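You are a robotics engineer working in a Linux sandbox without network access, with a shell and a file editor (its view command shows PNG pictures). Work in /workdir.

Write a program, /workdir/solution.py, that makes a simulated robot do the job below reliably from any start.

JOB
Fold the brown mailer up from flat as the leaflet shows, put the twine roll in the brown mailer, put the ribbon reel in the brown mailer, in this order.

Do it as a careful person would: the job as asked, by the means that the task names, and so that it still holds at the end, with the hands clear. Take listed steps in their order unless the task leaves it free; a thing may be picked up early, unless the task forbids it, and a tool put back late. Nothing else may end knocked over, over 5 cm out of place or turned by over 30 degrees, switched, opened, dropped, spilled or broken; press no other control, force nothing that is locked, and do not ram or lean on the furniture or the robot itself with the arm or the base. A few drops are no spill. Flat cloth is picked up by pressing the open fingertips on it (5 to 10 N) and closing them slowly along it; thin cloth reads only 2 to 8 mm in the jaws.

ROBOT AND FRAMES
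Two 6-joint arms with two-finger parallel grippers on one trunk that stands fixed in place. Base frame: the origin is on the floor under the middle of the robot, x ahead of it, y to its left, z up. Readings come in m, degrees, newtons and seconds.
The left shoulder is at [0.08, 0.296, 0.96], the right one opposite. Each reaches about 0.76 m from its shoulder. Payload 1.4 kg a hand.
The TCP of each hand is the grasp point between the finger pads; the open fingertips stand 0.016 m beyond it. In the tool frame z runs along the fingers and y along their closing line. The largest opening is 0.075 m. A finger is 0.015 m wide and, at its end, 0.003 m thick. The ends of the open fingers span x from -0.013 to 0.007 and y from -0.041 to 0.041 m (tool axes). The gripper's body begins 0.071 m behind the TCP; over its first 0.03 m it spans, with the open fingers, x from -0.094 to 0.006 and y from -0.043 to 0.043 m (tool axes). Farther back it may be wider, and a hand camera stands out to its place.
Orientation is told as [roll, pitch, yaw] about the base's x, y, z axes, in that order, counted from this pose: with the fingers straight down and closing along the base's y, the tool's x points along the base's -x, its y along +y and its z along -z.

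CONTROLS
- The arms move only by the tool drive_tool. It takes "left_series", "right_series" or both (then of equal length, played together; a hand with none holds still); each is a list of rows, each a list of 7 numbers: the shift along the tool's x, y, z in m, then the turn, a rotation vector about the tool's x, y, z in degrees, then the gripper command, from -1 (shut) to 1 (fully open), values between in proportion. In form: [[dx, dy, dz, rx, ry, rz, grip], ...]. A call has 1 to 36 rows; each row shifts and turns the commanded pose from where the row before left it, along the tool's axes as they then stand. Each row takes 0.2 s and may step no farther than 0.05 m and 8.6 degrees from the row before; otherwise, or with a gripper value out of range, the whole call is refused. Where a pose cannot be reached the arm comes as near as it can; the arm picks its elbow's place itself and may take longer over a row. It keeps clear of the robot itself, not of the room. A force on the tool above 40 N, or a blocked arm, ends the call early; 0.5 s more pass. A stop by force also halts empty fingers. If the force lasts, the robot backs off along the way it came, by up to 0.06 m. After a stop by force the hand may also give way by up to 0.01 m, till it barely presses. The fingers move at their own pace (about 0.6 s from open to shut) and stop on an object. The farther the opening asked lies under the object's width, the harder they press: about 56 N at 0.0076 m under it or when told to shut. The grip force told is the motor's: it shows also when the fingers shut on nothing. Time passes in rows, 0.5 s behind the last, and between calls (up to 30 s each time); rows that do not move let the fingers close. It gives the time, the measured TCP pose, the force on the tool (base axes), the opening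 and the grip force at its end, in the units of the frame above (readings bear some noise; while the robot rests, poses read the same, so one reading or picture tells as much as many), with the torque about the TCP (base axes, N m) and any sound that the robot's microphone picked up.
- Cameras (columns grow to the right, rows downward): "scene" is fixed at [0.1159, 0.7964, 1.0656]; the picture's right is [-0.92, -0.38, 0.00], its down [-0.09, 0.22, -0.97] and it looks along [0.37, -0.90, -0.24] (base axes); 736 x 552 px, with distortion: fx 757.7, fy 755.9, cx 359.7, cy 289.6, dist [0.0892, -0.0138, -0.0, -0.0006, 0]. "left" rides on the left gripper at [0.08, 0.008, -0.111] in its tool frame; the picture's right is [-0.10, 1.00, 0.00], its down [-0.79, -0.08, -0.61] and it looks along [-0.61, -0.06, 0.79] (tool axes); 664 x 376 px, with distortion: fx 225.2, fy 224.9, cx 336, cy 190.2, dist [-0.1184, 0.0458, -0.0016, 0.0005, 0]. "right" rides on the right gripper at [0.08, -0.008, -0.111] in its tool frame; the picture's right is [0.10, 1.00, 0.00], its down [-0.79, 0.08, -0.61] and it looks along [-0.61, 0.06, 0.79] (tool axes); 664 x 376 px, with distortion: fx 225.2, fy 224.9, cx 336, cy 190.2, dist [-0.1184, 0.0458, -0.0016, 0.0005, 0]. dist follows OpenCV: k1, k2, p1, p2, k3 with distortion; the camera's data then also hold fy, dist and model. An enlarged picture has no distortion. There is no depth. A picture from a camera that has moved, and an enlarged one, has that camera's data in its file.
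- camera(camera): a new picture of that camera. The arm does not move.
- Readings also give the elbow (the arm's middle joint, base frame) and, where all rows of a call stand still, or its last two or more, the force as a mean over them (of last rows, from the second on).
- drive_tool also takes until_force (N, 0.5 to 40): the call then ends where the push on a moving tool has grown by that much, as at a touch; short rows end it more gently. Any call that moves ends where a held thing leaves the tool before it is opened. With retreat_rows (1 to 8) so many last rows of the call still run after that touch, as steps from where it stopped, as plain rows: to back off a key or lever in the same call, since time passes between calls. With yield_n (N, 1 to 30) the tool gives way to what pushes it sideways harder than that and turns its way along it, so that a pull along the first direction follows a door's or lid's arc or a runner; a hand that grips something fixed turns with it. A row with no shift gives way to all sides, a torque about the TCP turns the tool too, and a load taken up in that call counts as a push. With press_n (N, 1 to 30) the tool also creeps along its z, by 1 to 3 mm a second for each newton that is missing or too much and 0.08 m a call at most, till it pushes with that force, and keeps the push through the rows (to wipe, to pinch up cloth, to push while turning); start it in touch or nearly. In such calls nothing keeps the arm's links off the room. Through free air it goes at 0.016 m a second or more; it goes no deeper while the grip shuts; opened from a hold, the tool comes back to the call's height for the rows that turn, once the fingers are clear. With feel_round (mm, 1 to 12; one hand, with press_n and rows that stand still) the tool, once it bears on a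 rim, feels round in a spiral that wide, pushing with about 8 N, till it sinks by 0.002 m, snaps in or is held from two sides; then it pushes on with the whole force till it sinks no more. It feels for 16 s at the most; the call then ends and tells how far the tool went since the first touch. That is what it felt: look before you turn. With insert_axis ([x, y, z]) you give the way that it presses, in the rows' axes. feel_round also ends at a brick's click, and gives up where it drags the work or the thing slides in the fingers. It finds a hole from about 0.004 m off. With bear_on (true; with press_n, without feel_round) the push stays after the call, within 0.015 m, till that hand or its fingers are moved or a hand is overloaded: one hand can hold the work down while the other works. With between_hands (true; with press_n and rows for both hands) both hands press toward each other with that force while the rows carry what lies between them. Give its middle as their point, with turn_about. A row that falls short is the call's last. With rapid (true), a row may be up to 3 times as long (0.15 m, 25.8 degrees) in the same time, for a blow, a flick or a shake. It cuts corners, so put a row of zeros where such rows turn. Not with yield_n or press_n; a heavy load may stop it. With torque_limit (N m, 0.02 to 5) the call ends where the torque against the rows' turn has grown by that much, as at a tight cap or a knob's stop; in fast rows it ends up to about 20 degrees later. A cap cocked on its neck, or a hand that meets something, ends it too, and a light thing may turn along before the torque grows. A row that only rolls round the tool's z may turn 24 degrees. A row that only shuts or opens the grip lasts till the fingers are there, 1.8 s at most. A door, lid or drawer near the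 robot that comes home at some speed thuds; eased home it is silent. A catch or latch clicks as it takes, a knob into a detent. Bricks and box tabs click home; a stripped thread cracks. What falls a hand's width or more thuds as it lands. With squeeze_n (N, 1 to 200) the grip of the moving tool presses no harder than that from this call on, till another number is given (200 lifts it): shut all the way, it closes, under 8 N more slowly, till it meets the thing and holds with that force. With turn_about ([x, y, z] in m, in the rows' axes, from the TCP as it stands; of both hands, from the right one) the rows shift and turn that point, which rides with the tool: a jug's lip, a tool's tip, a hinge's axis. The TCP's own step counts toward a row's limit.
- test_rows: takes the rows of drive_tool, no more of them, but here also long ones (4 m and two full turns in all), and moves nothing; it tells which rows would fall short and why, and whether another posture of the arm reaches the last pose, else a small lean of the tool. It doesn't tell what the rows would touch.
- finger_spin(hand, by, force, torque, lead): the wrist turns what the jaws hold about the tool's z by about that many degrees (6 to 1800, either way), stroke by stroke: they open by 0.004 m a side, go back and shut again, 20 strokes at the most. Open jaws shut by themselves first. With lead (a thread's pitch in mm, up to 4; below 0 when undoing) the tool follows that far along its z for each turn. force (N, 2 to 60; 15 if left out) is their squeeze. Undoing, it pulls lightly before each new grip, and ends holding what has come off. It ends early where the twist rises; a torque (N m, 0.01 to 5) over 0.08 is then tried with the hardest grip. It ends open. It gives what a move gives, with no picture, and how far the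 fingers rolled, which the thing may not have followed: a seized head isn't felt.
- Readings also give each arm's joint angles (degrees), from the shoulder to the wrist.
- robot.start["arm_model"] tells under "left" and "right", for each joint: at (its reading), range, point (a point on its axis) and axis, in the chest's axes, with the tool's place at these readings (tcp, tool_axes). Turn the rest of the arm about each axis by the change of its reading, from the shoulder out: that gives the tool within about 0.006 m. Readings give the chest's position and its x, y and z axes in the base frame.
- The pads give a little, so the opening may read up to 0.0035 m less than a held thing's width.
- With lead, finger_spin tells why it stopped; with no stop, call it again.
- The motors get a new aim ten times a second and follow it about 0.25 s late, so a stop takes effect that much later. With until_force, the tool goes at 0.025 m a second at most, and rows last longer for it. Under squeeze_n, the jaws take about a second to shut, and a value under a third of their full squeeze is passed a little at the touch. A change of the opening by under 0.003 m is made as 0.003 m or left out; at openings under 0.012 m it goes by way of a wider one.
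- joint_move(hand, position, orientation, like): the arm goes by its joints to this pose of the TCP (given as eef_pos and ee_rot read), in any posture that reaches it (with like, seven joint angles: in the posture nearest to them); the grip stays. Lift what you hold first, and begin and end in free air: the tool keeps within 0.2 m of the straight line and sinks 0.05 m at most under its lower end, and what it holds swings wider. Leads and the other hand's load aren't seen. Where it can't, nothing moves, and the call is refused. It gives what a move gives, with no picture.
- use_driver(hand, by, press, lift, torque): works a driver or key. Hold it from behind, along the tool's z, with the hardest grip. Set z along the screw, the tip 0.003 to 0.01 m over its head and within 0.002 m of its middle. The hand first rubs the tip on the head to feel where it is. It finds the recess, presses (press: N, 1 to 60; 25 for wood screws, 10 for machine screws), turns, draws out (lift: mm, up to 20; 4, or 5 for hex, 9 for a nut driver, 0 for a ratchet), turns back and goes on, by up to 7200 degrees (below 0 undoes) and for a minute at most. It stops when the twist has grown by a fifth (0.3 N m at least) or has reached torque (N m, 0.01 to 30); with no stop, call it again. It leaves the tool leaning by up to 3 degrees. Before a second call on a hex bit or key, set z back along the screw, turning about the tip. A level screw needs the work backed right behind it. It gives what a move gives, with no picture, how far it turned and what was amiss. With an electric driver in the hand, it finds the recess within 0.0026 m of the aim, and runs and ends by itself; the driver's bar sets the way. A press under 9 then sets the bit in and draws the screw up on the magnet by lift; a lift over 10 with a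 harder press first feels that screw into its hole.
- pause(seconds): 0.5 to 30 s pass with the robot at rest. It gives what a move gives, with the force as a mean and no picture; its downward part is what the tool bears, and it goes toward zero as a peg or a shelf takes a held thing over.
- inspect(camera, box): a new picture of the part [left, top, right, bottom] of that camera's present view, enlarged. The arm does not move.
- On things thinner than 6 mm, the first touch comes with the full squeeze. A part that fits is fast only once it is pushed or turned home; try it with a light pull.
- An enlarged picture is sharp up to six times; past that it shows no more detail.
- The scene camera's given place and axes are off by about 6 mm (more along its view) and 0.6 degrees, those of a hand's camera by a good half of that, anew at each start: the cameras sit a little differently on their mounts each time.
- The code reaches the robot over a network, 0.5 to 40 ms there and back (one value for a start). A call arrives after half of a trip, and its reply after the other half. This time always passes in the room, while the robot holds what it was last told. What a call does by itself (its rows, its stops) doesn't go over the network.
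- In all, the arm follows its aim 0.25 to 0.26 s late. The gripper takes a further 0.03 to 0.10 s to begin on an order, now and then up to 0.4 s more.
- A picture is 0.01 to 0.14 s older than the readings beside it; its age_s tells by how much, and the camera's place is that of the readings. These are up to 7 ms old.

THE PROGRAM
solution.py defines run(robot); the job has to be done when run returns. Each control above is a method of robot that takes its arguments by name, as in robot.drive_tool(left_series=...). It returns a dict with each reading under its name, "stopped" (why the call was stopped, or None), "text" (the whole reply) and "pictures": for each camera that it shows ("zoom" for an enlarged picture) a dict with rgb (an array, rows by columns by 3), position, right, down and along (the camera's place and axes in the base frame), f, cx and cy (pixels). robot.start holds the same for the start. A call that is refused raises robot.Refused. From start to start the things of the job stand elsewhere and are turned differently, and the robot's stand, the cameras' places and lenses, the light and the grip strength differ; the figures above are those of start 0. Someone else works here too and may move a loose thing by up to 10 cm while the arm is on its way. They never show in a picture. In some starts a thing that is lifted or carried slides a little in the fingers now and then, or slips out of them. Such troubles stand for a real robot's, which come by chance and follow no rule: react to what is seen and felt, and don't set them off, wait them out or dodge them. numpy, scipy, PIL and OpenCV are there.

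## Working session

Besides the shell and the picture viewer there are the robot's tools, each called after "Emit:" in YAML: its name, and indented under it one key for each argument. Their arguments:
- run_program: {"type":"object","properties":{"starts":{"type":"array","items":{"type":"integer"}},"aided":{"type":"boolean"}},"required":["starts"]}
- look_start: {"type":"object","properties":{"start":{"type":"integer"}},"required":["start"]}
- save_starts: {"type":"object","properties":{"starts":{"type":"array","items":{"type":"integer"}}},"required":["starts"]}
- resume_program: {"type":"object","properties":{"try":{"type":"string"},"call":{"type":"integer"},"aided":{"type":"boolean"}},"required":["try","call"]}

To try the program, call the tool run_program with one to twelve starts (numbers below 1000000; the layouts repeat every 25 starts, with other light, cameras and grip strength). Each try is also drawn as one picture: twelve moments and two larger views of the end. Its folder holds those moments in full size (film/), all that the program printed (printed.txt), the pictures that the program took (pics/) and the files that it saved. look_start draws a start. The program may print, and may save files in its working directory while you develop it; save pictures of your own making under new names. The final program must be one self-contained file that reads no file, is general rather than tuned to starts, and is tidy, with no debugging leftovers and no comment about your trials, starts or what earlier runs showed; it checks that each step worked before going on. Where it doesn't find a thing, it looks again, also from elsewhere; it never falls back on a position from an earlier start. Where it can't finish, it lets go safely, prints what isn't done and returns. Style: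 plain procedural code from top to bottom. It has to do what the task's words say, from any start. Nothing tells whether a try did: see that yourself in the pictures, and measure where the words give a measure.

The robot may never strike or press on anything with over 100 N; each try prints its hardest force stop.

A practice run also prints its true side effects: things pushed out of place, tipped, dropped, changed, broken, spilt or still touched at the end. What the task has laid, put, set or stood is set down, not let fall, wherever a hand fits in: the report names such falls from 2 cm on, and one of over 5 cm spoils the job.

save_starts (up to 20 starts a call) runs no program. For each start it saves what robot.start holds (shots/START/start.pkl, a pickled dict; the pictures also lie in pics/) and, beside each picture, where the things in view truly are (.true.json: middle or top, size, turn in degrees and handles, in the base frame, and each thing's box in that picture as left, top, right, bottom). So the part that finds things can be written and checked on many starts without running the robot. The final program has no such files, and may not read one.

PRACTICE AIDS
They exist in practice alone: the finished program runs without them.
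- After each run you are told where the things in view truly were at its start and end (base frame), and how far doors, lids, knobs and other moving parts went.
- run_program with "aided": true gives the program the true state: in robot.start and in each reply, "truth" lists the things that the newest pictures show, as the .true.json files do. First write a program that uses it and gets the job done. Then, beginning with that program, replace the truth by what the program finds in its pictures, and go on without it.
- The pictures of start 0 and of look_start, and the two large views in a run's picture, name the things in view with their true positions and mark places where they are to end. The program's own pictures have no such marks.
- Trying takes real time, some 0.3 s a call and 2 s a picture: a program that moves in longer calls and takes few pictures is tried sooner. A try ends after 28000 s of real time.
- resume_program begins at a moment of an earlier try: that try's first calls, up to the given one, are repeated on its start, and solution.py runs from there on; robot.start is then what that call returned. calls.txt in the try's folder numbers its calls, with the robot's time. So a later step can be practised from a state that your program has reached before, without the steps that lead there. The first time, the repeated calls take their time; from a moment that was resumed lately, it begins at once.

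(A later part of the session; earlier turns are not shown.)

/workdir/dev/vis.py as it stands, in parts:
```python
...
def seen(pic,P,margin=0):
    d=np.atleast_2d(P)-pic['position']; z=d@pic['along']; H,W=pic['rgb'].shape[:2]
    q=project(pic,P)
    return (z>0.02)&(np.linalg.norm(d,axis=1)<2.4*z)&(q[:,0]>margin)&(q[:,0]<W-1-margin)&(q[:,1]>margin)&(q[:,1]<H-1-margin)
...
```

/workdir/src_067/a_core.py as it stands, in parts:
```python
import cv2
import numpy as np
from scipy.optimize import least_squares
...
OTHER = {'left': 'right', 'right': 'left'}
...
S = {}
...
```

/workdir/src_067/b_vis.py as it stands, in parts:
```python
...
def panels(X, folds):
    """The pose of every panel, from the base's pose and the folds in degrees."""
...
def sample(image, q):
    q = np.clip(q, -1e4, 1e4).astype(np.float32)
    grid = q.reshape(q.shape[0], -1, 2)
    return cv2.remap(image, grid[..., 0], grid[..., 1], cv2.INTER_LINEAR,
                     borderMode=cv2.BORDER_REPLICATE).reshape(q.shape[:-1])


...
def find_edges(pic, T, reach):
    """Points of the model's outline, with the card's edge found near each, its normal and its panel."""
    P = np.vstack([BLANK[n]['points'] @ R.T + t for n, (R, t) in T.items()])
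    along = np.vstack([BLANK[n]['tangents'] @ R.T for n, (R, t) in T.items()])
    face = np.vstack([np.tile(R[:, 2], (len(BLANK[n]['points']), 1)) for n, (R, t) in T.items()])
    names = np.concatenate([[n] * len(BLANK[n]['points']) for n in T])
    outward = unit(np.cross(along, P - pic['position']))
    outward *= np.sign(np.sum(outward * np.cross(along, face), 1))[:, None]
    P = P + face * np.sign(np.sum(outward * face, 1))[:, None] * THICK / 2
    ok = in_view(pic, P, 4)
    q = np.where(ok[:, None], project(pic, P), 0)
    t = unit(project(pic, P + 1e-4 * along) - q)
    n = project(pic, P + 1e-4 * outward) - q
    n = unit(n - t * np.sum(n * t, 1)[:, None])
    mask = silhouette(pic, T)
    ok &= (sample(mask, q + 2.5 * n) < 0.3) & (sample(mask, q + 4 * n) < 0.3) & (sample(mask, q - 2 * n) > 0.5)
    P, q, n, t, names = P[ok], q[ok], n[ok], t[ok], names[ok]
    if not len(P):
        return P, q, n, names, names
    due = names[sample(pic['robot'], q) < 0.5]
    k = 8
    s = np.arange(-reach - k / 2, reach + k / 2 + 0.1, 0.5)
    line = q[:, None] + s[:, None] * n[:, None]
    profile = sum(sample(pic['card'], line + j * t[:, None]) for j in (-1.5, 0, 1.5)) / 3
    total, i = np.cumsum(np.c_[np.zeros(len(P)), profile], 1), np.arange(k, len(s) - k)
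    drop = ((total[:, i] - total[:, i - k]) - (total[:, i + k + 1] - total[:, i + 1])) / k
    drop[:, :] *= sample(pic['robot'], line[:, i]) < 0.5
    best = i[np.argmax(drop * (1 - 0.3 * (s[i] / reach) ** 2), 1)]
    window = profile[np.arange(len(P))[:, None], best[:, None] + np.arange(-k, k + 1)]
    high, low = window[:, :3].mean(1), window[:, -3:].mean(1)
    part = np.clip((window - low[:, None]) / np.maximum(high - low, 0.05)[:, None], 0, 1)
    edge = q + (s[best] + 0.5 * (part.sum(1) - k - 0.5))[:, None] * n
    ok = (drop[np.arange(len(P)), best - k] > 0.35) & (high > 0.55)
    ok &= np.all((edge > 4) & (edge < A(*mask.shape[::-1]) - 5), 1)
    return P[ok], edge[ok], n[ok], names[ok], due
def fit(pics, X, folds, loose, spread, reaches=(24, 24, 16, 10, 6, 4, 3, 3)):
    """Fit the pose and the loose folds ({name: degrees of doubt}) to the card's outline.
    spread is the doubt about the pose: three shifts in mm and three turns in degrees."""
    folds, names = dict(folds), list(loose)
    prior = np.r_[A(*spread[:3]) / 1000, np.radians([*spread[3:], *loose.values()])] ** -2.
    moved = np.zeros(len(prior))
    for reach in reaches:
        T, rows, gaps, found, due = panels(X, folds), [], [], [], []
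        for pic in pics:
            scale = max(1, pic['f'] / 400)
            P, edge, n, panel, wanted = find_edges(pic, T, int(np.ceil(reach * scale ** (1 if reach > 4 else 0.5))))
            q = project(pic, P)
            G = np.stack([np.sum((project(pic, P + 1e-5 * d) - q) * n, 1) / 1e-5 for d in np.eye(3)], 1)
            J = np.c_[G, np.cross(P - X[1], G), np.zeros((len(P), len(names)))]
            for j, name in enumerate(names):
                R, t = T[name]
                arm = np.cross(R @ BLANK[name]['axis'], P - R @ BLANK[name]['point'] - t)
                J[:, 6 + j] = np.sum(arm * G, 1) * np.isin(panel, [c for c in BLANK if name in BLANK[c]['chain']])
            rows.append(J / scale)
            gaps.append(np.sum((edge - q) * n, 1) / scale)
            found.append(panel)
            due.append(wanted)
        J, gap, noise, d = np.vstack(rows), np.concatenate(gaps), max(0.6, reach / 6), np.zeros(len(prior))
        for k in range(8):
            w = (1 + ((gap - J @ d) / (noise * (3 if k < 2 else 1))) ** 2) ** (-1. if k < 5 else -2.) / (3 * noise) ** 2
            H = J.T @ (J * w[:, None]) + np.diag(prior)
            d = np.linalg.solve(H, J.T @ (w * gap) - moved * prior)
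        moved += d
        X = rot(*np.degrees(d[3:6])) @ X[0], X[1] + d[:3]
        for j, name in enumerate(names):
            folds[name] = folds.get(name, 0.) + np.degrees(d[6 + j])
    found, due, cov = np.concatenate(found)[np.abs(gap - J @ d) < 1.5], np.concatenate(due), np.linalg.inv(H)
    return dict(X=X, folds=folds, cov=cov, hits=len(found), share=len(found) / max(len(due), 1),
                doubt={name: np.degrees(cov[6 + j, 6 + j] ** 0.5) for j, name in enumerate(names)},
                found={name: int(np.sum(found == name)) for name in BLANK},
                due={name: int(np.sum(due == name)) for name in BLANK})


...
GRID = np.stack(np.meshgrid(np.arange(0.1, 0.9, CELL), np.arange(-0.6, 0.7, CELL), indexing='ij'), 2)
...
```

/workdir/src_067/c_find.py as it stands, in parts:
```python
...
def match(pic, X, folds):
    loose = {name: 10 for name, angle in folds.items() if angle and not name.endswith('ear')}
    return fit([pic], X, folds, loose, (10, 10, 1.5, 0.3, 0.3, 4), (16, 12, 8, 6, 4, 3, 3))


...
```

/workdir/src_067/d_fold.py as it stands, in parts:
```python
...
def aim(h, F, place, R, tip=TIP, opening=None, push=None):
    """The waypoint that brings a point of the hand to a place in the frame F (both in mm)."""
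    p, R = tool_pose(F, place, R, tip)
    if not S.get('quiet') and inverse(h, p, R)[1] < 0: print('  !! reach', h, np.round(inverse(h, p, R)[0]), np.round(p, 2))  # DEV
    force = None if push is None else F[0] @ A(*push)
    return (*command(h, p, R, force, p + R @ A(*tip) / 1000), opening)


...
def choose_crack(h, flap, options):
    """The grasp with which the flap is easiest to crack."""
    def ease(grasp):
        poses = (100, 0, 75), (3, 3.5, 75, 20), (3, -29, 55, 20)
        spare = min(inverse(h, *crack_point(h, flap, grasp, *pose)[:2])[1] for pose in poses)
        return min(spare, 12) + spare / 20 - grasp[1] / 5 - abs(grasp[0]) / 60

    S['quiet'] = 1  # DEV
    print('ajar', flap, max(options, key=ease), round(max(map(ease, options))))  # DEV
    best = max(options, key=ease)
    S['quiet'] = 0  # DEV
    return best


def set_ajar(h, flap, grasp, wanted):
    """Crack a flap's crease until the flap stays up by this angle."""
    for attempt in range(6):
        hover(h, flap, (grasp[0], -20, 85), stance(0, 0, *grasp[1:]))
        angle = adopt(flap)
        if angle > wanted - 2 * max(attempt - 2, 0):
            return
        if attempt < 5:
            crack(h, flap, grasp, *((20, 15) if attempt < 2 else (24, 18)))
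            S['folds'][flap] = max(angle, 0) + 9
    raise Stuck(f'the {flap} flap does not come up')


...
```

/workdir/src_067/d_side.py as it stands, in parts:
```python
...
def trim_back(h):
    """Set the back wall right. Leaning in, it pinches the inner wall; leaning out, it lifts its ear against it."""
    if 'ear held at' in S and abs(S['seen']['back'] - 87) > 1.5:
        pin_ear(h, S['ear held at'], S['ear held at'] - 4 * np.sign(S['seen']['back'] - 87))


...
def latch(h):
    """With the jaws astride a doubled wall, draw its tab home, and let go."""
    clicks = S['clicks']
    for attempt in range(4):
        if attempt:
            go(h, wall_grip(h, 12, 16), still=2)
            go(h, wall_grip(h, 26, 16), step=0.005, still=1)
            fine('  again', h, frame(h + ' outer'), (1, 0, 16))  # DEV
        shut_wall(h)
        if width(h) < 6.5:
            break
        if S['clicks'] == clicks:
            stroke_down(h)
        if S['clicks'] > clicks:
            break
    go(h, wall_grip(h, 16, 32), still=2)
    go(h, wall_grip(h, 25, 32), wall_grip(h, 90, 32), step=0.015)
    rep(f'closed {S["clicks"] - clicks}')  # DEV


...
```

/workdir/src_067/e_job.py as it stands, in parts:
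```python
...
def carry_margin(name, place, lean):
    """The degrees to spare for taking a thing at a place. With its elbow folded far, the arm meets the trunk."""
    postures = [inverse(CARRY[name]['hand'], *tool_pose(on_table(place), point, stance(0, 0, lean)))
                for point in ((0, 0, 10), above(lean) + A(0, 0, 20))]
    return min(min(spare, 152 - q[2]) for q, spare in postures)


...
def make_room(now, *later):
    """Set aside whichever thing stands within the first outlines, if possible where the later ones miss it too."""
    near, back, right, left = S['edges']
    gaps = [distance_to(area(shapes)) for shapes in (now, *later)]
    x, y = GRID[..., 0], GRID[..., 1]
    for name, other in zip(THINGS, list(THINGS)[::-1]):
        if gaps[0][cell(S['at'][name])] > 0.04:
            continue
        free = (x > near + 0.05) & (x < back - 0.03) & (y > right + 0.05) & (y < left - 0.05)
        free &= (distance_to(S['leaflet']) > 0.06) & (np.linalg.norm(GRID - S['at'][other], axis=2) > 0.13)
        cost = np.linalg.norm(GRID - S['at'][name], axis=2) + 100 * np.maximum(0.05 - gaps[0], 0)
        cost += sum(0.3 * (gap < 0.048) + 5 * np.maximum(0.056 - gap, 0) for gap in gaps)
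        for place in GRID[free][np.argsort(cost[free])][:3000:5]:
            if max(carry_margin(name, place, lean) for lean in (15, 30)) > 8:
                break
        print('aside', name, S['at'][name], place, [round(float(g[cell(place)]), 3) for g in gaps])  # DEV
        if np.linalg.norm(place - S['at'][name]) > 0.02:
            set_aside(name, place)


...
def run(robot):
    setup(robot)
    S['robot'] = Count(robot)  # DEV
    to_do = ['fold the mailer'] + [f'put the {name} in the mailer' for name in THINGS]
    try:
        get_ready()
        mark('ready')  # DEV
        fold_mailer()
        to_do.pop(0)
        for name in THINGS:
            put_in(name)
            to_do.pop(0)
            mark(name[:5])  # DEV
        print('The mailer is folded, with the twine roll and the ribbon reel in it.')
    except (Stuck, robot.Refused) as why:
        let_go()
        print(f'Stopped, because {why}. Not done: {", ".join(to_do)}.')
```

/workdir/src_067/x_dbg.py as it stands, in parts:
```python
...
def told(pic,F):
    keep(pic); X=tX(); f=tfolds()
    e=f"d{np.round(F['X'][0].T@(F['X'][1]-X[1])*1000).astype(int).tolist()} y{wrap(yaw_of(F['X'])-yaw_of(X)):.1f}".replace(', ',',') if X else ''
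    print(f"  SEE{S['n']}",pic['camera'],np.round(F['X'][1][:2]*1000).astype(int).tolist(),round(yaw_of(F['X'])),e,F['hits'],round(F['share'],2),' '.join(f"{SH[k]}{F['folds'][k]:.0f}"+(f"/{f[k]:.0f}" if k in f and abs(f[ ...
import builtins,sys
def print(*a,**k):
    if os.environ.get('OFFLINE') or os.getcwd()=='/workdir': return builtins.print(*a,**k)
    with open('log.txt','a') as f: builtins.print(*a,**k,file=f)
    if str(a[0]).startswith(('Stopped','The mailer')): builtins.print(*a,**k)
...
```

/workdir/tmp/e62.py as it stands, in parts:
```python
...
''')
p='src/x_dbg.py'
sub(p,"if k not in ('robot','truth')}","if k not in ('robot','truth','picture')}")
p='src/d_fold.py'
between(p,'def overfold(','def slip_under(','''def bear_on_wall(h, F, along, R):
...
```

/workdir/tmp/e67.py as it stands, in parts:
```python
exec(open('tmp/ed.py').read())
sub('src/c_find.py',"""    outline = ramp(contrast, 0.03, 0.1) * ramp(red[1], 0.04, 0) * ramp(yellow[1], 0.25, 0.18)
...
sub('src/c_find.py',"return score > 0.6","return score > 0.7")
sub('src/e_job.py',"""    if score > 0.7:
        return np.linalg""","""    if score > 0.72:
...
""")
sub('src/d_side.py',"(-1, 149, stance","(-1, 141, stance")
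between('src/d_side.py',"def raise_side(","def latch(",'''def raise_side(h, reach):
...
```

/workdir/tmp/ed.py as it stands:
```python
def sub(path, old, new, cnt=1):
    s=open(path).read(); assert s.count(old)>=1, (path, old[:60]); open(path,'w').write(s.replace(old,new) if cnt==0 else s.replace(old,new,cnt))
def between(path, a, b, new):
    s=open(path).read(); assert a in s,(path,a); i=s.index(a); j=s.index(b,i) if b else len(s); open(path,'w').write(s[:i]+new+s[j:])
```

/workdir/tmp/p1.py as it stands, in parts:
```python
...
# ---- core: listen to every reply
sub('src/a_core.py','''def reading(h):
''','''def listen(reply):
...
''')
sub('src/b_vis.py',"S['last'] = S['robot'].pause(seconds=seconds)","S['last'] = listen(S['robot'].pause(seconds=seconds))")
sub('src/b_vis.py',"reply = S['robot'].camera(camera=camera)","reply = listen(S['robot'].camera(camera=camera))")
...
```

View /workdir/runs/067_start132/film.png

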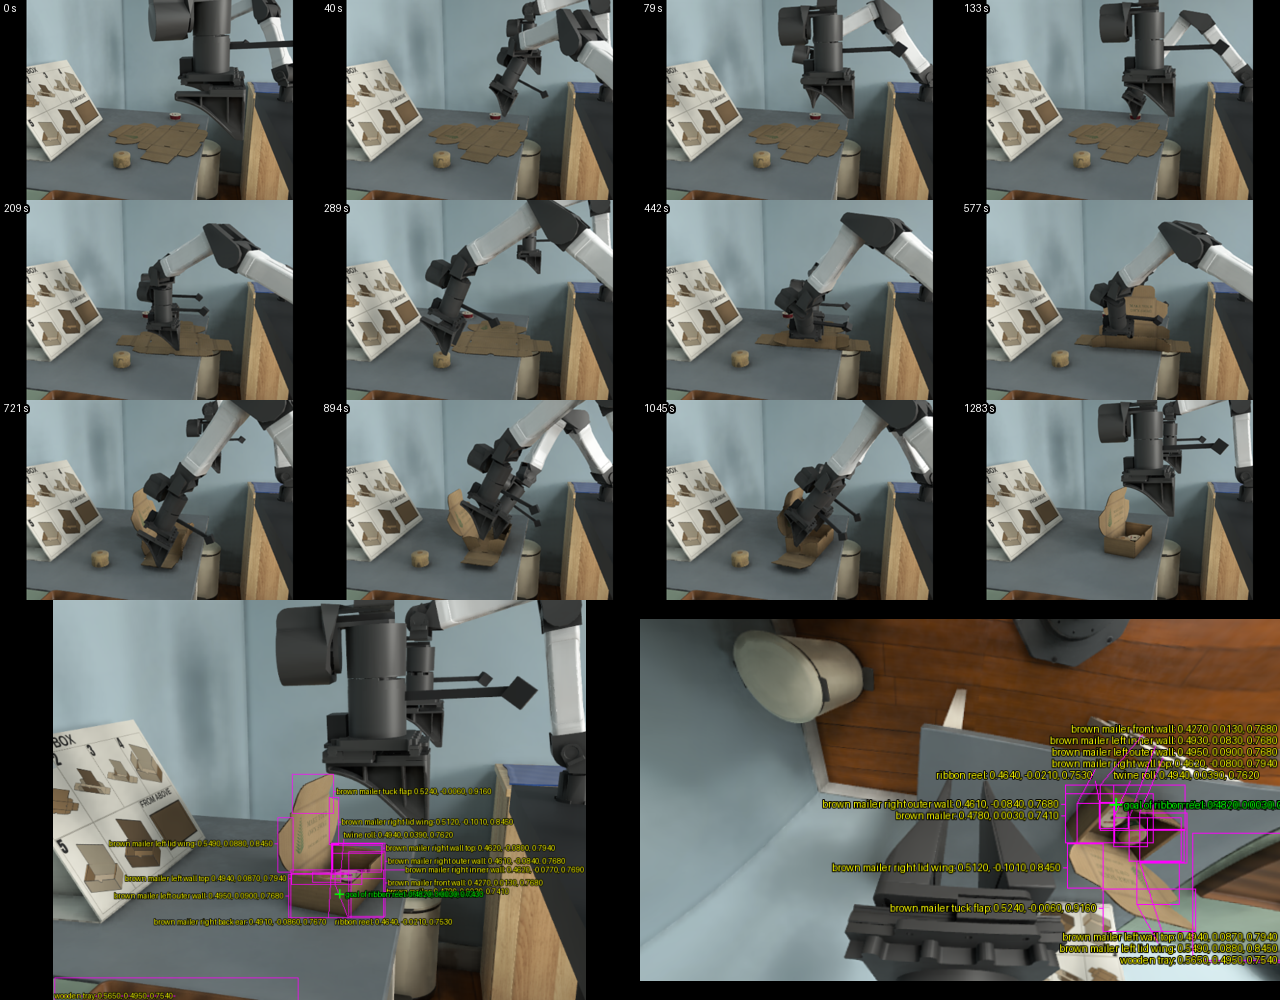

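```bash
cd /workdir; grep -B6 -A8 "^CUT" runs/067_start121/log.txt | cut -c1-200 | head -50; cat runs/067_start121/blocked.txt | cut -c1-420 | grep -v "^right_\|^chest\|torque\|truth" | head -40
```

```text
sight ribbon reel 0.99 [ 667.72 -359.74] true[665, -359, 10] tilt0
== MARK room call 137 t 164.5
slide 8 [(array([ 57., -61.]), array([ 0.57, -0.28, -0.77])), (array([-57.,  91.]), array([ 0.,  0., -1.]))]
  SEE1 right [522, -146] 113 d[0,1,-1] y0.2 197 1.0 
  pressed |  |   l:[-5,5,2] f[-7,5,15]
   |  |   r:[-1,0,-1] f[-2,0,10]
CUT stopped in row 4 (left hand): the arm was blocked (hand on something o []
CUT stopped in row 22 (left hand): the arm was blocked (hand on something  ["n: row 21 (row 21: the arm would meet the robot's body; short by 0.005 m and 0.0 degrees)"]
  slid |  | M[123,4,0] y37 t0  l:[55,-10,9] f[1,0,-1]
   |  |   r:[-5,-21,4] f[2,0,0]
  lifted |  | M[-23,-11,0] y-11 t0 
  SEE2 right [468, -34] 151 d[1,1,0] y0.7 181 1.01 
slide 8 [(array([ 46., -68.]), array([ 0.,  0., -1.])), (array([-46.,  98.]), array([ 0.,  0., -1.]))]
  SEE3 right [469, -35] 151 d[-1,2,0] y0.5 180 1.01 
  pressed |  | M[1,-2,-1] y-1 t0  l:[-2,1,-1] f[-3,1,10]
   |  |   r:[0,0,0] f[0,2,11]
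[('left', array([0.44, 0.02, 0.66]), 4), ('right', array([ 0.44, -0.2 ,  0.73]), 4)]
time_s: 183.1
left_eef_pos: [0.5451, -0.0566, 0.7581]
left_ee_rot: [-23.1, -31.6, 12.2]
left_ft_force: [1.1, -1.5, -1.4]
left_width: 0.0
left_grip_force: 40.3
left_joint angles: [35.1, 62.3, 0.0, 68.0, 11.5, 95.1, 38.9]
left_elbow: [0.268, 0.1542, 1.0831]
left joints allow a turn about the tool's z of: [160.0, -80.0]
right joints allow a turn about the tool's z of: [100.0, -130.0]
stops so far: 1
stopped in row 4 (left hand): the arm was blocked (hand on something outside); the commanded pose is now the measured one

[('left', array([0.25, 0.12, 0.7 ]), 30), ('right', array([ 0.46, -0.08,  0.73]), 30)]
time_s: 188.5
left_eef_pos: [0.3975, 0.0424, 0.7557]
left_ee_rot: [-20.3, -31.5, 12.1]
left_ft_force: [1.2, -0.4, -0.6]
left_width: 0.0
left_grip_force: 40.1
left_joint angles: [36.7, 33.7, 0.0, 125.7, -15.6, 98.1, 40.3]
left_elbow: [0.193, 0.2009, 1.1801]
left hand out of reach, approached as far as the arm can: row 21 (row 21: the arm would meet the robot's body; short by 0.005 m and 0.0 degrees)
left joints allow a turn about the tool's z of: [160.0, -80.0]
right joints allow a turn about the tool's z of: [90.0, -150.0]
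stops so far: 2
stopped in row 22 (left hand): the arm was blocked (hand on something outside); the commanded pose is now the measured one
```

```bash
cd /workdir; grep -B4 -A5 "^CUT\|!! reach" runs/067_start132/log.txt | cut -c1-170 | head -50; echo ......; sed -n '/MARK clamped/,/^closed/p' runs/067_start132/log.txt | cut -c1-150 | head -48
```

```text
  pressed |  |   l:[-6,3,1] f[-2,2,11]
   |  |   r:[-3,-12,0] f[-9,-4,12]
  slid |  | M[-24,-6,-1] y-69 t0  l:[9,-3,1] f[-3,2,10]
   |  |   r:[-3,-2,1] f[6,-3,11]
  !! reach left [28. 72. 23. 72. 91. 28.] [0.53 0.03 0.84]
  lifted |  | M[4,14,0] y16 t0 
  SEE2 right [458, -35] -167 d[0,-1,-1] y0.1 222 0.96 
slide 8 [(array([ -5., -80.]), array([ 0.,  0., -1.])), (array([  5., 110.]), array([ 0.,  0., -1.]))]
  SEE3 right [460, -36] -168 d[-1,0,0] y-0.2 181 0.99 
  pressed |  |   l:[-15,9,-2] f[2,-2,14]
--
== MARK station call 226 t 307.5
ajar front (np.float64(26.0), 25, 1) 8
  SEE11 left [457, -22] -174 d[0,-1,-1] y0.2 191 1.01 
  press |  |   l:[47,7,-4] f[-1,1,21]
CUT stopped in row 1 (left hand): the force on the tool passed its limit a []
  top 58.8 21.6 | F6 | M[-3,2,-1] y-0 t0  l:[42,18,-10] f[0,-2,20]
cracked 58.8 |  | M[-3,3,0] y-0 t0 
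  SEE12 left [462, -24] -174 d[-1,-1,0] y0.2 196 0.99 F5
  press |  |   l:[39,11,-4] f[0,3,20]
  top 62.4 46.4 | F7 | M[1,-2,-1] y-0 t0  l:[36,15,-4] f[3,-8,18]
cracked 62.4 |  | M[1,-2,0] y-0 t0 
  SEE13 left [461, -22] -174 d[-1,-1,0] y0.0 192 1.0 F6
  press |  |   l:[39,11,-5] f[1,0,23]
CUT stopped in row 1 (left hand): the force on the tool passed its limit a []
  top 69.6 49.2 | F37 | M[-1,4,-1] y-1 t0  l:[36,13,-6] f[2,-4,25]
cracked 69.6 | F12 | M[-1,4,0] y-1 t0 
  SEE14 left [463, -24] -175 d[-1,-2,-1] y0.1 198 1.01 F12
  press |  | M[1,2,-1] y-0 t0  l:[40,11,-5] f[-1,3,22]
  top 50.4 48.0 | F47 |   l:[35,2,-1] f[4,-6,24]
--
  (4, 25) w25 [ 5. 26.] | ri63 |  
  shut 7 w19.2 lbe96.9 lo1.1 rfe90.6 rbe89.3 ro88.9 rt86.1 ri78.5 |  | M[-9,-10,-1] y-7 t0  r:[-5,13,25] f[1,2,0]
  shut 12 w19.2  |  |   r:[-5,13,25] f[1,2,1]
  shut 25 w10.0 lbe94.9 rfe89.5 ro89.9 rt70.3 ri109.8 |  | M[-7,-8,0] y-5 t0  r:[-1,10,27] f[4,3,-1]
CUT None ["an: row 1 (row 1: the arm can't take that pose from this posture; short by 0.0 m and 4.0 degrees)"]
  eased w11.2 g2 lbe94.2 ri107.1 |  | M[-6,-6,0] y-5 t0 
  eased w9.6 g6 ri109.5 |  | M[-6,-6,0] y-4 t0 
  down 9 w11.2 g5 rt83.1 ri96.5 |  | M[-6,-6,-1] y-4 t0  r:[-4,8,14] f[0,0,8] heard: click
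closed 1 | B90 rt80 ri99 | M[-6,-7,5] y-5 t5 
  SEE42 right [465, 6] -101 d[-2,4,0] y-0.2 149 0.8 F87 tuck22 B89 lid-6/-0 ri95 li18 ro88 rt85/80
......
== MARK clamped call 586 t 922.2
  SEE36 right [469, -16] -90 d[1,-1,-1] y0.4 228 0.97 F89/75 tuck26 B88/84 lid-8 ri17 li18
  upright 1.5 F92.7 B84.2 lfe91.6 lbe86.1 li16.4 rfe92.7 rbe86.7 |  | M[0,4,-1] y3 t0  r:[-56,-75,35] f[-7,-2,4]
straight F87.2 ri15.6 |  | M[0,4,0] y3 t0  r:[-92,-150,67] f[-1,1,-3]
  SEE37 right [472, -17] -88 d[1,0,-1] y-0.4 226 0.97 F89 tuck26 B87/84 lid-6 ri16 li18
  (-101, np.float64(4.102017932570428)) w36 [-101.    6.] |  |  
  (-96, 24) w36 [-97.  23.] | ro5 rt2 ri19 |  
  (-76, 32) w30 [-79.  29.] | ro8 rt6 ri26 |  
  deep w24.4 d-2.6 x4.0 | lbe89 ro19 rt4 ri19 | M[-4,-3,0] y-3 t0 
  deep w16.0 d0.0 x4.0 |  | M[-4,-4,0] y-4 t1 
  deep w13.2 d0.9 x5.6 | ro22 | M[-5,-4,0] y-4 t1 
  clamped w2.8 d2.9 | ro20 rt13 ri9 | M[-5,-5,0] y-4 t0  r:[-11,-46,22] f[-1,0,2]
  roll 22 48 w2.8 | ro17 ri12 |   r:[-10,-50,19] f[1,2,-1]
  roll 10 45 w3.2 | ro3 rt28 ri15 | M[-5,-5,-1] y-4 t0  r:[-11,-53,4] f[1,1,4]
  roll 6 32 w3.2 | ro0 rt43 |   r:[-12,-51,2] f[2,1,3]
  roll 5 18 w3.2 | rt56 ri17 | M[-5,-5,-1] y-5 t0  r:[-13,-50,2] f[-5,-1,9]
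  roll 4 4 w3.2 | rt70 | M[-5,-5,0] y-4 t0  r:[-12,-50,2] f[-6,0,7]
  roll 3 -8 w3.2 | rt82 | M[-5,-5,-1] y-4 t0  r:[-12,-48,3] f[-3,0,9]
  roll 3 -16 w3.2 | rt90 |   r:[-11,-48,3] f[-4,-1,8]
  lifted w2.8 | ro29 rt61 ri9 | M[-5,-4,1] y-4 t1  r:[-6,-40,34] f[0,-1,-3]
top | rt51 ri15 | M[-4,-3,0] y-3 t0  r:[-18,-51,99] f[0,1,-2]
  SEE38 right [470, -14] -91 d[1,0,0] y-0.4 243 1.01 F89 tuck23 B87 lid-3/-0 ri13 li18 ro11 rt53
  (-62, np.float64(5.0)) w75 [-62.   7.] | ro11 |  
  (-50, np.float64(5.0)) w75 [-50.   5.] | B86 |  
  (-44, 17) w75 [-46.  13.] | ro16 |  
  (-36, 28) w75 [-39.  22.] | ro26 | M[-2,0,1] y0 t2 
  (-22, 37) w75 [-25.  34.] | lbe91 lo2 ro40 | M[-3,-1,5] y-2 t6 
  (3, 39) w75 [-5. 29.] | B89 lbe94 ro64 rt49 | M[-7,-6,2] y-4 t3 
  (3, 38) w62 [-6. 23.] | lbe96 ro37 rt68 ri31 | M[-14,-5,3] y-5 t4 
  (3, 37) w61 [-3. 25.] | ro50 ri34 | M[-14,-4,2] y-5 t2 
  (3, 38) w75 [-4. 27.] | B91 rt51 ri17 | M[-14,-4,4] y-5 t4 
  (-22, 42) w75 [-24.  35.] | B87 ro42 | M[-14,-5,0] y-5 t0 
  (-60, 45) w75 [-60.  42.] | ro28 | M[-14,-4,0] y-5 t0 
  (-85, 62) w75 [-84.  57.] |  |  
  SEE39 right [466, 0] -96 d[0,0,-1] y-0.2 205 0.98 F87 tuck24 B88 lid-3/-0 ri19/17 li18 ro28 rt50
  SEE40 right [466, -1] -95 d[0,-1,0] y-0.1 264 0.99 F90/87 tuck24 B89 lid-5 ri20/17 li18 ro30 rt47/51
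  swung | B83 lbe90 |   l:[21,89,28] f[-3,1,2]
clamp w2.0 |  |   l:[17,87,22] f[-1,1,14]
  SEE41 right [466, -1] -95 d[1,0,0] y0.3 258 0.97 F90/87 tuck25 B85/83 lid-5 ri20/17 li18 ro30 rt47/50
  (-62, np.float64(9.879582700793481)) w75 [-63.  10.] |  |  
  (-50, np.float64(9.879582700793481)) w75 [-51.  10.] |  |  
  (-44, 17) w75 [-43.  17.] |  |  
  (-36, 28) w75 [-34.  28.] | ro38 |  
  (-22, 37) w75 [-20.  40.] | ro61 | M[-2,0,1] y-0 t1 
  (4, 39) w75 [ 5. 39.] | lbe96 rbe89 ro88 | M[-7,-9,1] y-6 t1 
  (4, 38) w54 [ 5. 35.] | lbe98 ro84 | M[-10,-11,1] y-8 t1 
  (4, 37) w46 [ 7. 37.] | ro89 rt65 ri20 | M[-10,-12,1] y-8 t1 
  (4, 36) w34 [ 7. 39.] | rt83 ri27 | M[-10,-12,0] y-8 t0 
```

```bash
cd /workdir; sed -n '/MARK ears/,/MARK right/p' runs/067_start149/log.txt | grep -E "SEE|swung|clamp|closed|upright|straight|^top|seat|CUT|again" | cut -c1-170; echo; grep -h "^over box" runs/0[56]*/log.txt | awk '{print int(substr($3,2))}' | sort -n | uniq -c | tr '\n' ';'; echo; for r in runs/06[67]_*; do echo "${r:5} $(sed -n '/MARK clamped/,/^closed/p' $r/log.txt | grep SEE | sed -E 's/.* (B[0-9/]+) .*/\1/' | head -3| tr '\n' ' ') $(grep -m1 '^closed' $r/log.txt | cut -c1-9) again $(sed -n '/MARK clamped/,/^closed/p' $r/log.txt | grep -c again)"; done
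```

```text
  SEE24 left [444, 25] -90 d[-3,-1,-2] y0.4 231 0.96 F89/75 tuck19 B64 lid-3 ri16 li16
  swung | B85 |   l:[20,85,26] f[1,-1,3]
clamp w2.0 |  |   l:[15,86,21] f[-4,0,17]
== MARK clamped call 486 t 755.6
  SEE25 right [444, 21] -89 d[2,-2,-1] y0.1 221 0.9 F88/75 tuck20 B88 lid-2 ri16 li13
  upright 1.5 F92.7 B88.1 lfe92.0 lbe87.0 li15.4 rfe91.2 rbe86.2 |  | M[-1,6,0] y2 t0  r:[-55,-74,36] f[-2,-2,2]
straight F87.0 ri15.5 |  |   r:[-91,-149,68] f[1,1,-5]
  SEE26 right [447, 20] -87 d[2,-2,-1] y0.3 221 0.91 F88 tuck19 B88 lid-2 ri16 li14
  clamped w2.7 d5.2 | rt14 ri4 | M[-5,-1,0] y-4 t0  r:[-11,-43,23] f[-1,-1,1]
top | B92 rt52 ri14 | M[-4,0,0] y-3 t0  r:[-17,-48,101] f[-3,-3,-3]
  SEE27 right [446, 22] -89 d[2,-1,-1] y0.8 243 0.92 F89 tuck16 B91 lid-0 ri13 li16 ro13 rt53
CUT stopped in row 5 (right hand): the held thing left the tool; the comma []
CUT stopped in row 4 (right hand): the held thing left the tool; the comma []
  again ro89.2 ri101.4 |  | M[-5,3,0] y1 t0  r:[-14,8,17] f[-1,1,-1]
  again ro89.3 ri102.3 |  | M[-5,2,0] y1 t0  r:[-15,9,17] f[4,3,-4]
  again F84.0 ro89.2 ri101.1 |  | M[-5,2,0] y1 t0  r:[-14,9,17] f[1,0,-2]
closed 0 | rfe87 ro52 rt52 ri65 | M[-5,2,0] y1 t0 
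  SEE28 right [445, 26] -88 d[1,-2,-1] y0.3 177 0.85 F88/84 tuck17 B91 lid-5 ri66 li16 ro51 rt46/52
  swung | B88 |   l:[15,88,23] f[-2,2,2]
clamp w2.0 | B91 |   l:[9,89,18] f[0,-1,15]
  SEE29 right [444, 26] -87 d[1,-1,-1] y0.2 185 0.9 F89/84 tuck16 B89 lid-1 ri66 li16 ro51 rt47/52
  again ro89.3 ri102.3 |  |   r:[-8,7,22] f[0,1,-2]
  again ro89.2 ri101.5 |  |   r:[-8,7,22] f[0,1,-2]
  again ro89.2 ri101.0 |  | M[-3,-4,-1] y-4 t0  r:[-8,7,21] f[2,1,0]
closed 0 | rfe87 ro52 rt53 ri65 | M[-3,-3,0] y-3 t0 
  SEE30 right [440, 28] -90 d[1,-1,-1] y0.1 183 0.9 F87/84 tuck16 B89 lid-3 ri69/65 li16 ro51 rt49/53
  swung | B87 lbe89 |   l:[15,88,23] f[2,-3,1]
clamp w2.0 |  |   l:[10,88,19] f[1,-1,17]
  SEE31 right [438, 28] -89 d[0,-2,-1] y1.2 185 0.91 F88/84 tuck15 B86 lid-3 ri65 li13 ro51 rt45/53
closed 1 |  | M[-5,-5,0] y-6 t0 
  SEE32 right [432, 31] -95 d[3,0,-2] y0.2 184 0.89 F86 tuck16 B83/89 lid1/-6 ri95 li14 ro91 rt85/80
  seat 8 rt82.9 ri96.2 |  |   r:[-10,17,51] f[-1,-1,9]
  seat 16 rt95.0 ri84.3 |  |   r:[-14,17,46] f[0,2,17]
seated |  | M[-3,0,0] y-0 t0 
clamp wall w8.8 | F89 ri86 | M[-3,0,-1] y-0 t0  r:[-10,5,14] f[2,1,19]

     31 48;     19 49;      1 51;     46 52;
066_start101 B86 B87/84 B88  closed 1  again 0
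066_start106 B88/84 B86 B90/85  closed 0  again 3
066_start109 B87 B87 B88  closed 1  again 0
066_start110 B85 B85 B86  closed 1  again 1
066_start111 B85 B86 B87  closed 0  again 3
066_start112 B84 B84 B86  closed 1  again 0
066_start113   again 0
066_start116 B86 B86 B88/86  closed 1  again 0
066_start118 B86 B86 B87  closed 1  again 0
066_start119 B83 B84 B85  closed 1  again 0
066_start120 B88/85 B89/86 B90  closed 0  again 3
066_start121   again 0
067_start106 B87/83 B87/84 B90/86  closed 1  again 1
067_start111 B84 B85 B87  closed 1  again 1
067_start113 B85 B85 B87  closed 1  again 0
067_start121 B88/86 B89/86 B90  closed 1  again 0
067_start125 B86 B86 B86  closed 1  again 0
067_start127 B89/85 B88 B88  closed 1  again 0
067_start128 B89 B88 B89  closed 1  again 0
067_start130 B87/84 B88/85 B88  closed 1  again 1
067_start132 B88/84 B87/84 B87  closed 1  again 0
067_start139 B86 B86 B87  closed 1  again 1
067_start147 B86 B87/84 B89  closed 1  again 1
067_start149 B88 B88 B91  closed 0  again 3
```

```bash
cd /workdir; cat > tmp/q5.py <<'E'
import glob,re,numpy as np
n=0
for run in sorted(glob.glob('runs/05[67]_*')+glob.glob('runs/06[1267]_*')):
    try: L=open(run+'/log.txt').read().split('\n')
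    except: continue
    n+=1; last=None; out=[]; T={}
    for l in L:
        if re.match(r'\s*(slid|dragged)',l): last=None
        m=re.match(r'  SEE\d+ \w+ \[(-?\d+), (-?\d+)\]',l)
        if m:
            p=np.array([int(m[1]),int(m[2])])
            if last is not None and np.linalg.norm(p-last)>22: out.append(('mailer',l[:60]))
            last=p
        if l.startswith('sight'): name=l[6:11]
        m=re.match(r'(sight|  low).*true\[(-?\d+), (-?\d+)',l)
        if l.startswith('gripped'): T.pop(name,None)
        if m:
            p=np.array([int(m[2]),int(m[3])])
            if name in T and np.linalg.norm(p-T[name])>8: out.append((name,m[1].strip(),(p-T[name]).tolist()))
            T[name]=p
        m=re.match(r'gripped.*true\[(-?\d+), (-?\d+)',l)
    if out: print(run[5:],out)
print(n)
E
python3 tmp/q5.py | cut -c1-220; grep -h -B3 -A3 "gripped .* w[0-2]\?[0-9]\.[0-9] " runs/06[1267]*/log.txt | cut -c1-130 | head -30
```

```text
056_start5 [('mailer', '  SEE23 right [448, -28] -91 d[-24,-1,0] y0.1 102 0.48 F82/6'), ('mailer', '  SEE24 scene [448, -51] -91 d[0,-1,0] y0.4 248 1.15 F79/63 ')]
057_start3 [('mailer', '  SEE34 scene [438, -24] -101 d[40,-6,0] y4.7 184 0.88 F82/6'), ('mailer', '  SEE38 scene [413, -4] -107 d[39,-17,0] y8.5 152 0.69 F91/6')]
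057_start4 [('ribbo', 'low', [82, -38])]
061_start31 [('mailer', '  SEE24 right [455, -41] -91 d[3,-1,-1] y-0.2 245 0.93 F86/7')]
061_start39 [('mailer', '  SEE31 left [456, -7] -92 d[-2,1,-1] y-0.2 237 0.99 F84/80 ')]
061_start47 [('twine', 'low', [40, -48])]
061_start48 [('mailer', '  SEE29 scene [404, -34] -94 d[-2,0,-1] y0.9 181 0.73 F87/83')]
062_start52 [('mailer', '  SEE40 right [330, 99] -107 d[-367,-110,0] y-19.0 0 0.0 F86'), ('mailer', '  SEE41 scene [450, -21] -87 d[-255,135,0] y1.0 0 0.0 F86 tu'), ('mailer', '  SEE42 left [353, -138] -106 d[-146,-19,0]
062_start53 [('ribbo', 'low', [72, -69])]
062_start65 [('mailer', '  SEE33 right [459, -36] -89 d[1,-3,-1] y0.7 238 0.89 F78/71')]
062_start73 [('twine', 'low', [-71, -68])]
066_start110 [('mailer', '  SEE9 right [414, 43] -3 d[-1,-3,0] y0.7 203 1.0 F21')]
067_start128 [('mailer', '  SEE28 right [463, -27] -91 d[3,1,-1] y0.7 248 0.92 F91/77 ')]
067_start147 [('ribbo', 'low', [-18, 82])]
72
  SEE45 right [457, -12] -94 d[1,0,-1] y0.4 248 0.97 F91 tuck18 B90 lid-1 ri95/86 li95/84 ro90 rt85/93 lo92 lt86/95
sight ribbon reel 1.0 [ 627.04 -292.41] true[624, -291, 10] tilt0
  low 0.43 [ 696.13 -362.86] true[696, -360, 10] tilt0
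gripped ribbon reel w0.0 true[696, -360, 10] tilt0 |  |   r:[1,2,16] f[1,0,0]
sight ribbon reel 1.0 [ 699.9  -358.74] true[696, -360, 10] tilt0
  SEE46 right [457, -12] -94 d[1,0,-1] y0.3 251 0.97 F92/89 tuck18 B90 lid-1 ri95/86 li95/84 ro91 rt85/93 lo92 lt86/95
sight ribbon reel 1.0 [ 700.63 -361.81] true[696, -360, 10] tilt0
```

```bash
cd /workdir; grep -B6 "SEE9 " runs/066_start110/log.txt | cut -c1-150; echo; grep -B14 -A3 "SEE28 " runs/067_start128/log.txt | cut -c1-150; echo; grep -B3 -A8 "low.*" runs/067_start147/log.txt | grep -A9 -B3 "low 0\.[0-7]\|low.*true\[4" | cut -c1-130 | head -24
```

```text
  press |  | M[1,3,-1] y-1 t0  r:[-28,12,-2] f[2,3,18]
  !! reach right [ 44.  76.  36.  90. 109.  52.] [ 0.37 -0.03  0.77]
CUT stopped in row 7 (right hand): the force on the tool passed its limit  []
  top 60.8 54.5 | F20 | M[4,8,0] y0 t0  r:[-24,11,4] f[8,10,0]
  !! reach right [ 44.  76.  36.  90. 109.  52.] [ 0.37 -0.03  0.77]
cracked 60.8 |  | M[12,27,0] y0 t0 
  SEE9 right [414, 43] -3 d[-1,-3,0] y0.7 203 1.0 F21

  top 61.0 50.3 | ri45 |   r:[-22,9,-1] f[0,1,20]
cracked 61.0 | ri18 | M[-4,0,0] y-1 t0 
  SEE24 right [454, -12] -92 d[3,0,-1] y0.7 259 0.94 F90/84 tuck16 B70 lid-5 ri18
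  SEE25 left [453, -8] -92 d[-1,0,-2] y0.6 254 0.94 F89/84 tuck16 B71 lid-6/-3 ri18
  press |  |   l:[24,16,-3] f[-1,3,21]
  top 67.3 60.1 | lt14 li26 |   l:[21,17,-1] f[4,-4,20]
cracked 67.3 | lt1 li7 |  
  SEE26 left [454, -6] -92 d[-2,2,-1] y0.0 252 0.94 F90/84 tuck15 B71 lid-6/-3 ri18 li7
  press |  | M[2,-2,0] y-0 t0  l:[22,15,-2] f[3,1,21]
  top 66.1 56.4 | lt9 li38 | M[-1,-2,0] y-1 t0  l:[21,14,-1] f[-2,1,19]
cracked 66.1 | lt1 li14 | M[2,-2,-1] y-0 t0 
  SEE27 left [454, -6] -92 d[-2,1,-1] y0.2 245 0.94 F90/84 tuck15 B71 lid-6/-3 ri18 li15
== MARK ajar call 480 t 747.9
hold | F77 B68 | M[18,9,-1] y-0 t0  l:[-14,37,0] f[-2,2,21]
  SEE28 right [463, -27] -91 d[3,1,-1] y0.7 248 0.92 F91/77 tuck16 B68 lid-5 ri18 li15
  SEE29 right [463, -28] -91 d[4,1,-2] y0.7 250 0.92 F89/77 tuck15 B68 lid-5 ri18 li15
  ear 128 | B72 rbe129 | M[-4,-1,-1] y-1 t0  r:[27,-60,30] f[-2,-1,1]
  ear 149 short 0 | B64 rbe144 |   r:[41,-54,33] f[-1,-1,1]

aside ribbon reel [ 0.49 -0.31] [ 0.61 -0.31] [0.086, 0.076, 0.056]
  hop 20 [ 0.61 -0.31]
sight ribbon reel 1.0 [ 490.15 -312.69] true[492, -312, 10] tilt0
  low 1.0 [ 489.21 -312.53] true[492, -312, 10] tilt0
gripped ribbon reel w52.4 true[493, -314, 10] tilt0 |  |   r:[0,-1,13] f[0,0,1]
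sight ribbon reel 1.0 [ 611.12 -314.69] true[611, -314, 10] tilt0
== MARK room call 122 t 141.4
slide 7 [(array([-68., -51.]), array([ 0.21, -0.09, -0.97])), (array([68., 81.]), array([ 0.,  0., -1.]))]
  SEE1 right [385, -59] -94 d[0,0,0] y0.3 181 1.02 
  pressed |  |   l:[-4,6,2] f[1,-2,12]
   |  |   r:[0,-1,0] f[1,1,11]
  slid |  | M[-24,8,-1] y-57 t0  l:[-10,9,1] f[-5,4,11]
--
aside twine roll [0.45 0.22] [0.61 0.22] [0.076, 0.056]
  hop 20 [0.61 0.22]
sight twine roll 1.0 [456.77 220.22] true[463, 218, 19] tilt0
  low 1.0 [456.05 221.04] true[463, 218, 19] tilt0
gripped twine roll w49.3 true[463, 217, 19] tilt0 |  |   l:[2,0,24] f[-2,-1,1]
sight twine roll 1.0 [608.7  218.23] true[612, 216, 19] tilt0
== MARK station call 263 t 348.5
ajar front (np.float64(52.0), 0, 1) 10
  SEE15 left [406, -20] -175 d[2,0,-2] y-0.5 211 0.98 
  press |  | M[-2,0,-1] y0 t0  l:[53,10,-1] f[-3,4,20]
  top 62.3 52.7 | F35 | M[-2,-1,-1] y0 t0  l:[54,8,-1] f[6,-9,20]
```

```bash
cd /workdir; cat > tmp/e68.py <<'E'
exec(open('tmp/ed.py').read())
sub('src/a_core.py',"import cv2\nimport numpy",'''"""Fold a mailer up from flat with two arms, then set a twine roll and a ribbon reel down in it.

The arms and cameras are first calibrated on the flat blank, whose outline is fitted to the pictures all through the
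job. The things are moved out of the way, and the blank is slid to where both hands reach it. While one hand holds
it, the other raises the front and back walls, folds the ears in and rolls each side wall over until its tab clicks.
The joints are soft, so a push is ordered as the offset that their stiffness asks for.

Places in the base frame are in metres, places on the mailer or the hand in millimetres, angles in degrees.
S holds what is known so far: the commanded poses, the calibration, the mailer's pose X and its folds.
"""
import cv2
import numpy''')
sub('src/b_vis.py','''    """Points of the model's outline, with the card's edge found near each, its normal and its panel."""''',
'''    """Points of the model's outline, with the card's edge found near each, its normal and its panel;
    and how many points should have been seen."""''')
sub('src/b_vis.py',"""        return P, q, n, names, names
    due = names[sample(pic['robot'], q) < 0.5]
""","""        return P, q, n, names, 0
    due = np.sum(sample(pic['robot'], q) < 0.5)
""")
sub('src/b_vis.py',"    drop[:, :] *= ","    drop *= ")
sub('src/b_vis.py',"T, rows, gaps, found, due = panels(X, folds), [], [], [], []","T, rows, gaps, due = panels(X, folds), [], [], 0")
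sub('src/b_vis.py',"""            found.append(panel)
            due.append(wanted)
""","""            due += wanted
""")
between('src/b_vis.py',"    found, due, cov = ","\n\nCELL = ","""    hits = np.sum(np.abs(gap - J @ d) < 1.5)
    return dict(X=X, folds=folds, cov=np.linalg.inv(H), hits=hits, share=hits / max(due, 1))
""")
sub('src/x_dbg.py',"for k in F['doubt']","for k in F['folds'] if F['folds'][k] and not k.endswith('ear')")
between('src/d_fold.py',"    S['quiet'] = 1","\n\ndef set_ajar","""    print('ajar', flap, max(options, key=ease), round(max(map(ease, options))))  # DEV
    return max(options, key=ease)
""")
sub('src/d_fold.py',"if not S.get('quiet') and","if sys._getframe(2).f_code.co_name not in ('ease', '<genexpr>') and")
sub('src/d_side.py',"""    for attempt in range(4):
        if attempt:
            trim_back(OTHER[h])""","""    for attempt in range(5):
        if attempt or S['seen']['back'] > 90.5:
            trim_back(OTHER[h])""")
between('src/e_job.py',"        for place in GRID[free]","        print('aside'","""        place = next((p for p in GRID[free][np.argsort(cost[free])][:3000:5]
                      if max(carry_margin(name, p, lean) for lean in (15, 30)) > 8), S['at'][name])
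""")
sub('src/e_job.py',"except (Stuck, robot.Refused) as why","except (Stuck, robot.Refused, ValueError) as why")
E
python3 tmp/e68.py; cat > final.sh <<'E'
#!/bin/bash
cat /workdir/src/[a-w]_*.py | grep -v '# DEV' > /workdir/solution.py
E
chmod +x final.sh; ./final.sh; python3 - <<'E'
import ast,re
src=open('/workdir/solution.py').read(); t=ast.parse(src); print(len(src.split('\n')),'lines; longest',max(map(len,src.split('\n'))))
print([i+1 for i,l in enumerate(src.split('\n')) if len(l)>120])
names=[n.id for n in ast.walk(t) if isinstance(n,ast.Name) and isinstance(n.ctx,ast.Load)]
for n in t.body:
    if isinstance(n,(ast.FunctionDef,ast.ClassDef)) and n.name not in names: print('unused def',n.name)
    if isinstance(n,ast.Assign):
        for x in ast.walk(n.targets[0]):
            if isinstance(x,ast.Name) and x.id not in names: print('unused const',x.id)
import builtins
top={n.name for n in t.body if isinstance(n,(ast.FunctionDef,ast.ClassDef))}|{x.id for n in t.body if isinstance(n,ast.Assign) for x in ast.walk(n.targets[0]) if isinstance(x,ast.Name)}|{'cv2','np','least_squares','Rotation'}|set(dir(builtins))
for f in t.body:
    if isinstance(f,ast.FunctionDef):
        st={n.id for n in ast.walk(f) if isinstance(n,ast.Name) and isinstance(n.ctx,ast.Store)}|{a.arg for n in ast.walk(f) if isinstance(n,ast.arguments) for a in n.args+n.kwonlyargs+[x for x in (n.vararg,n.kwarg) if x]}|{n.name for n in ast.walk(f) if isinstance(n,(ast.FunctionDef,ast.ExceptHandler)) and n is not f}
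        ld={n.id for n in ast.walk(f) if isinstance(n,ast.Name) and isinstance(n.ctx,ast.Load)}
        if st-ld-{'_'}: print(f.name,'unused',st-ld-{'_'})
        if ld-st-top: print(f.name,'UNDEFINED',ld-st-top)
print(sorted(set(re.findall(r"S\['([^']+)'\]",src))))
print([l for l in src.split('\n') if 'print' in l and 'footprint' not in l])
print(re.findall(r'[^\n]*\n\n\n\n[^\n]*',src)[:5], re.findall(r'[^\n]+\n\n(?:def|# --)[^\n]*',src)[:12])
E
```

```text
1838 lines; longest 125
[205, 693, 893, 1055, 1060, 1166, 1755]
unused def run
jump unused {None}
view_pose unused {'h'}
['X', 'arm', 'at', 'cast', 'clicks', 'cmd', 'crosswise', 'ear held at', 'edges', 'facing', 'folds', 'front', 'front hand', 'grip', 'last', 'leaflet', 'mount', 'offset', 'picture', 'pins', 'robot', 'seen', 'unsure']
["            print(f'The {h} wall stands, but its tab was not heard to click.')", "        print('The mailer is folded, with the twine roll and the ribbon reel in it.')", '        print(f\'Stopped, because {why}. Not done: {", ".join(to_do)}.\')']
[] ['# ---------------------------------------------------------------- geometry\n\ndef A(*v):', '# ---------------------------------------------------------------- arms\n\ndef setup(robot):', '# ---------------------------------------------------------------- pictures\n\ndef camera_pose(pic):', '# ---------------------------------------------------------------- fitting the mailer to pictures\n\ndef silhouette(pic, T):', '# ---------------------------------------------------------------- keeping track of the mailer\n\ndef match(pic, X, folds):', '# ---------------------------------------------------------------- starting a crease, moving the mailer\n\ndef crack_point(h, flap, grasp, z, tilt, opening, press=0.):', '# ----------------------------------------------------------------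 the front and back walls\n\ndef wall_point(h, F, along, R, angle, force=1., radius=40, down=0.):', '# ---------------------------------------------------------------- the ears\n\ndef look_at_side(h, *guesses):', '# ---------------------------------------------------------------- the job\n\ndef patch(X, u, v0, v1):']
```

```bash
cd /workdir; sed -n '205p;693p;893p;1055p;1060p;1166p;1755p' solution.py; grep -n "view_pose" src/*.py | cut -c1-170
```

```text
    return (go(h, partway(S['cmd'][h], goal, 1 / 3), step=0.015) and go(h, partway(S['cmd'][h], goal, 1 / 2), step=0.015)
        before, after = (project(last, BLANK['base']['points'] @ F['X'][0].T + F['X'][1]) for _, F in (views[0], views[-1]))
    outside, inside = (max(ear_contrast(S['picture'], name, {wall: lean, name: angle}) for angle in angles for lean in leans)
                while count < len(poses) and margin(h, under(poses[count], spot), [((0, 0, z), R) for z in (85, -40)]) > 6:
        plans.append((min(merits) + sum(merits) / 100 - abs(line) / 100, min(counts) - 1, {h: choice[h][2] for h in HANDS}))
                options.append((4 * len(spare) + min(*spare, 15) - lean / 5 - abs(along) / 15, h, grasp, len(spare) - 1))
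            if go(h, carry_point(name, F, (x - entry / 2, y, 30), lean), carry_point(name, F, (x, y, 10), lean), step=0.01):
src/c_cal.py:10:def view_pose(h, target, R, distance=0.26):
src/c_cal.py:33:            approach(h, (*view_pose(h, A(0.48, 0, TABLE), stance(0, 0, 15), 0.33), 0))
src/c_cal.py:86:            poses = [view_pose(h, target - k * A(0.02, 0.02 * s, 0), stance(s * az, s * tilt, lean)) for k in range(5)]
```

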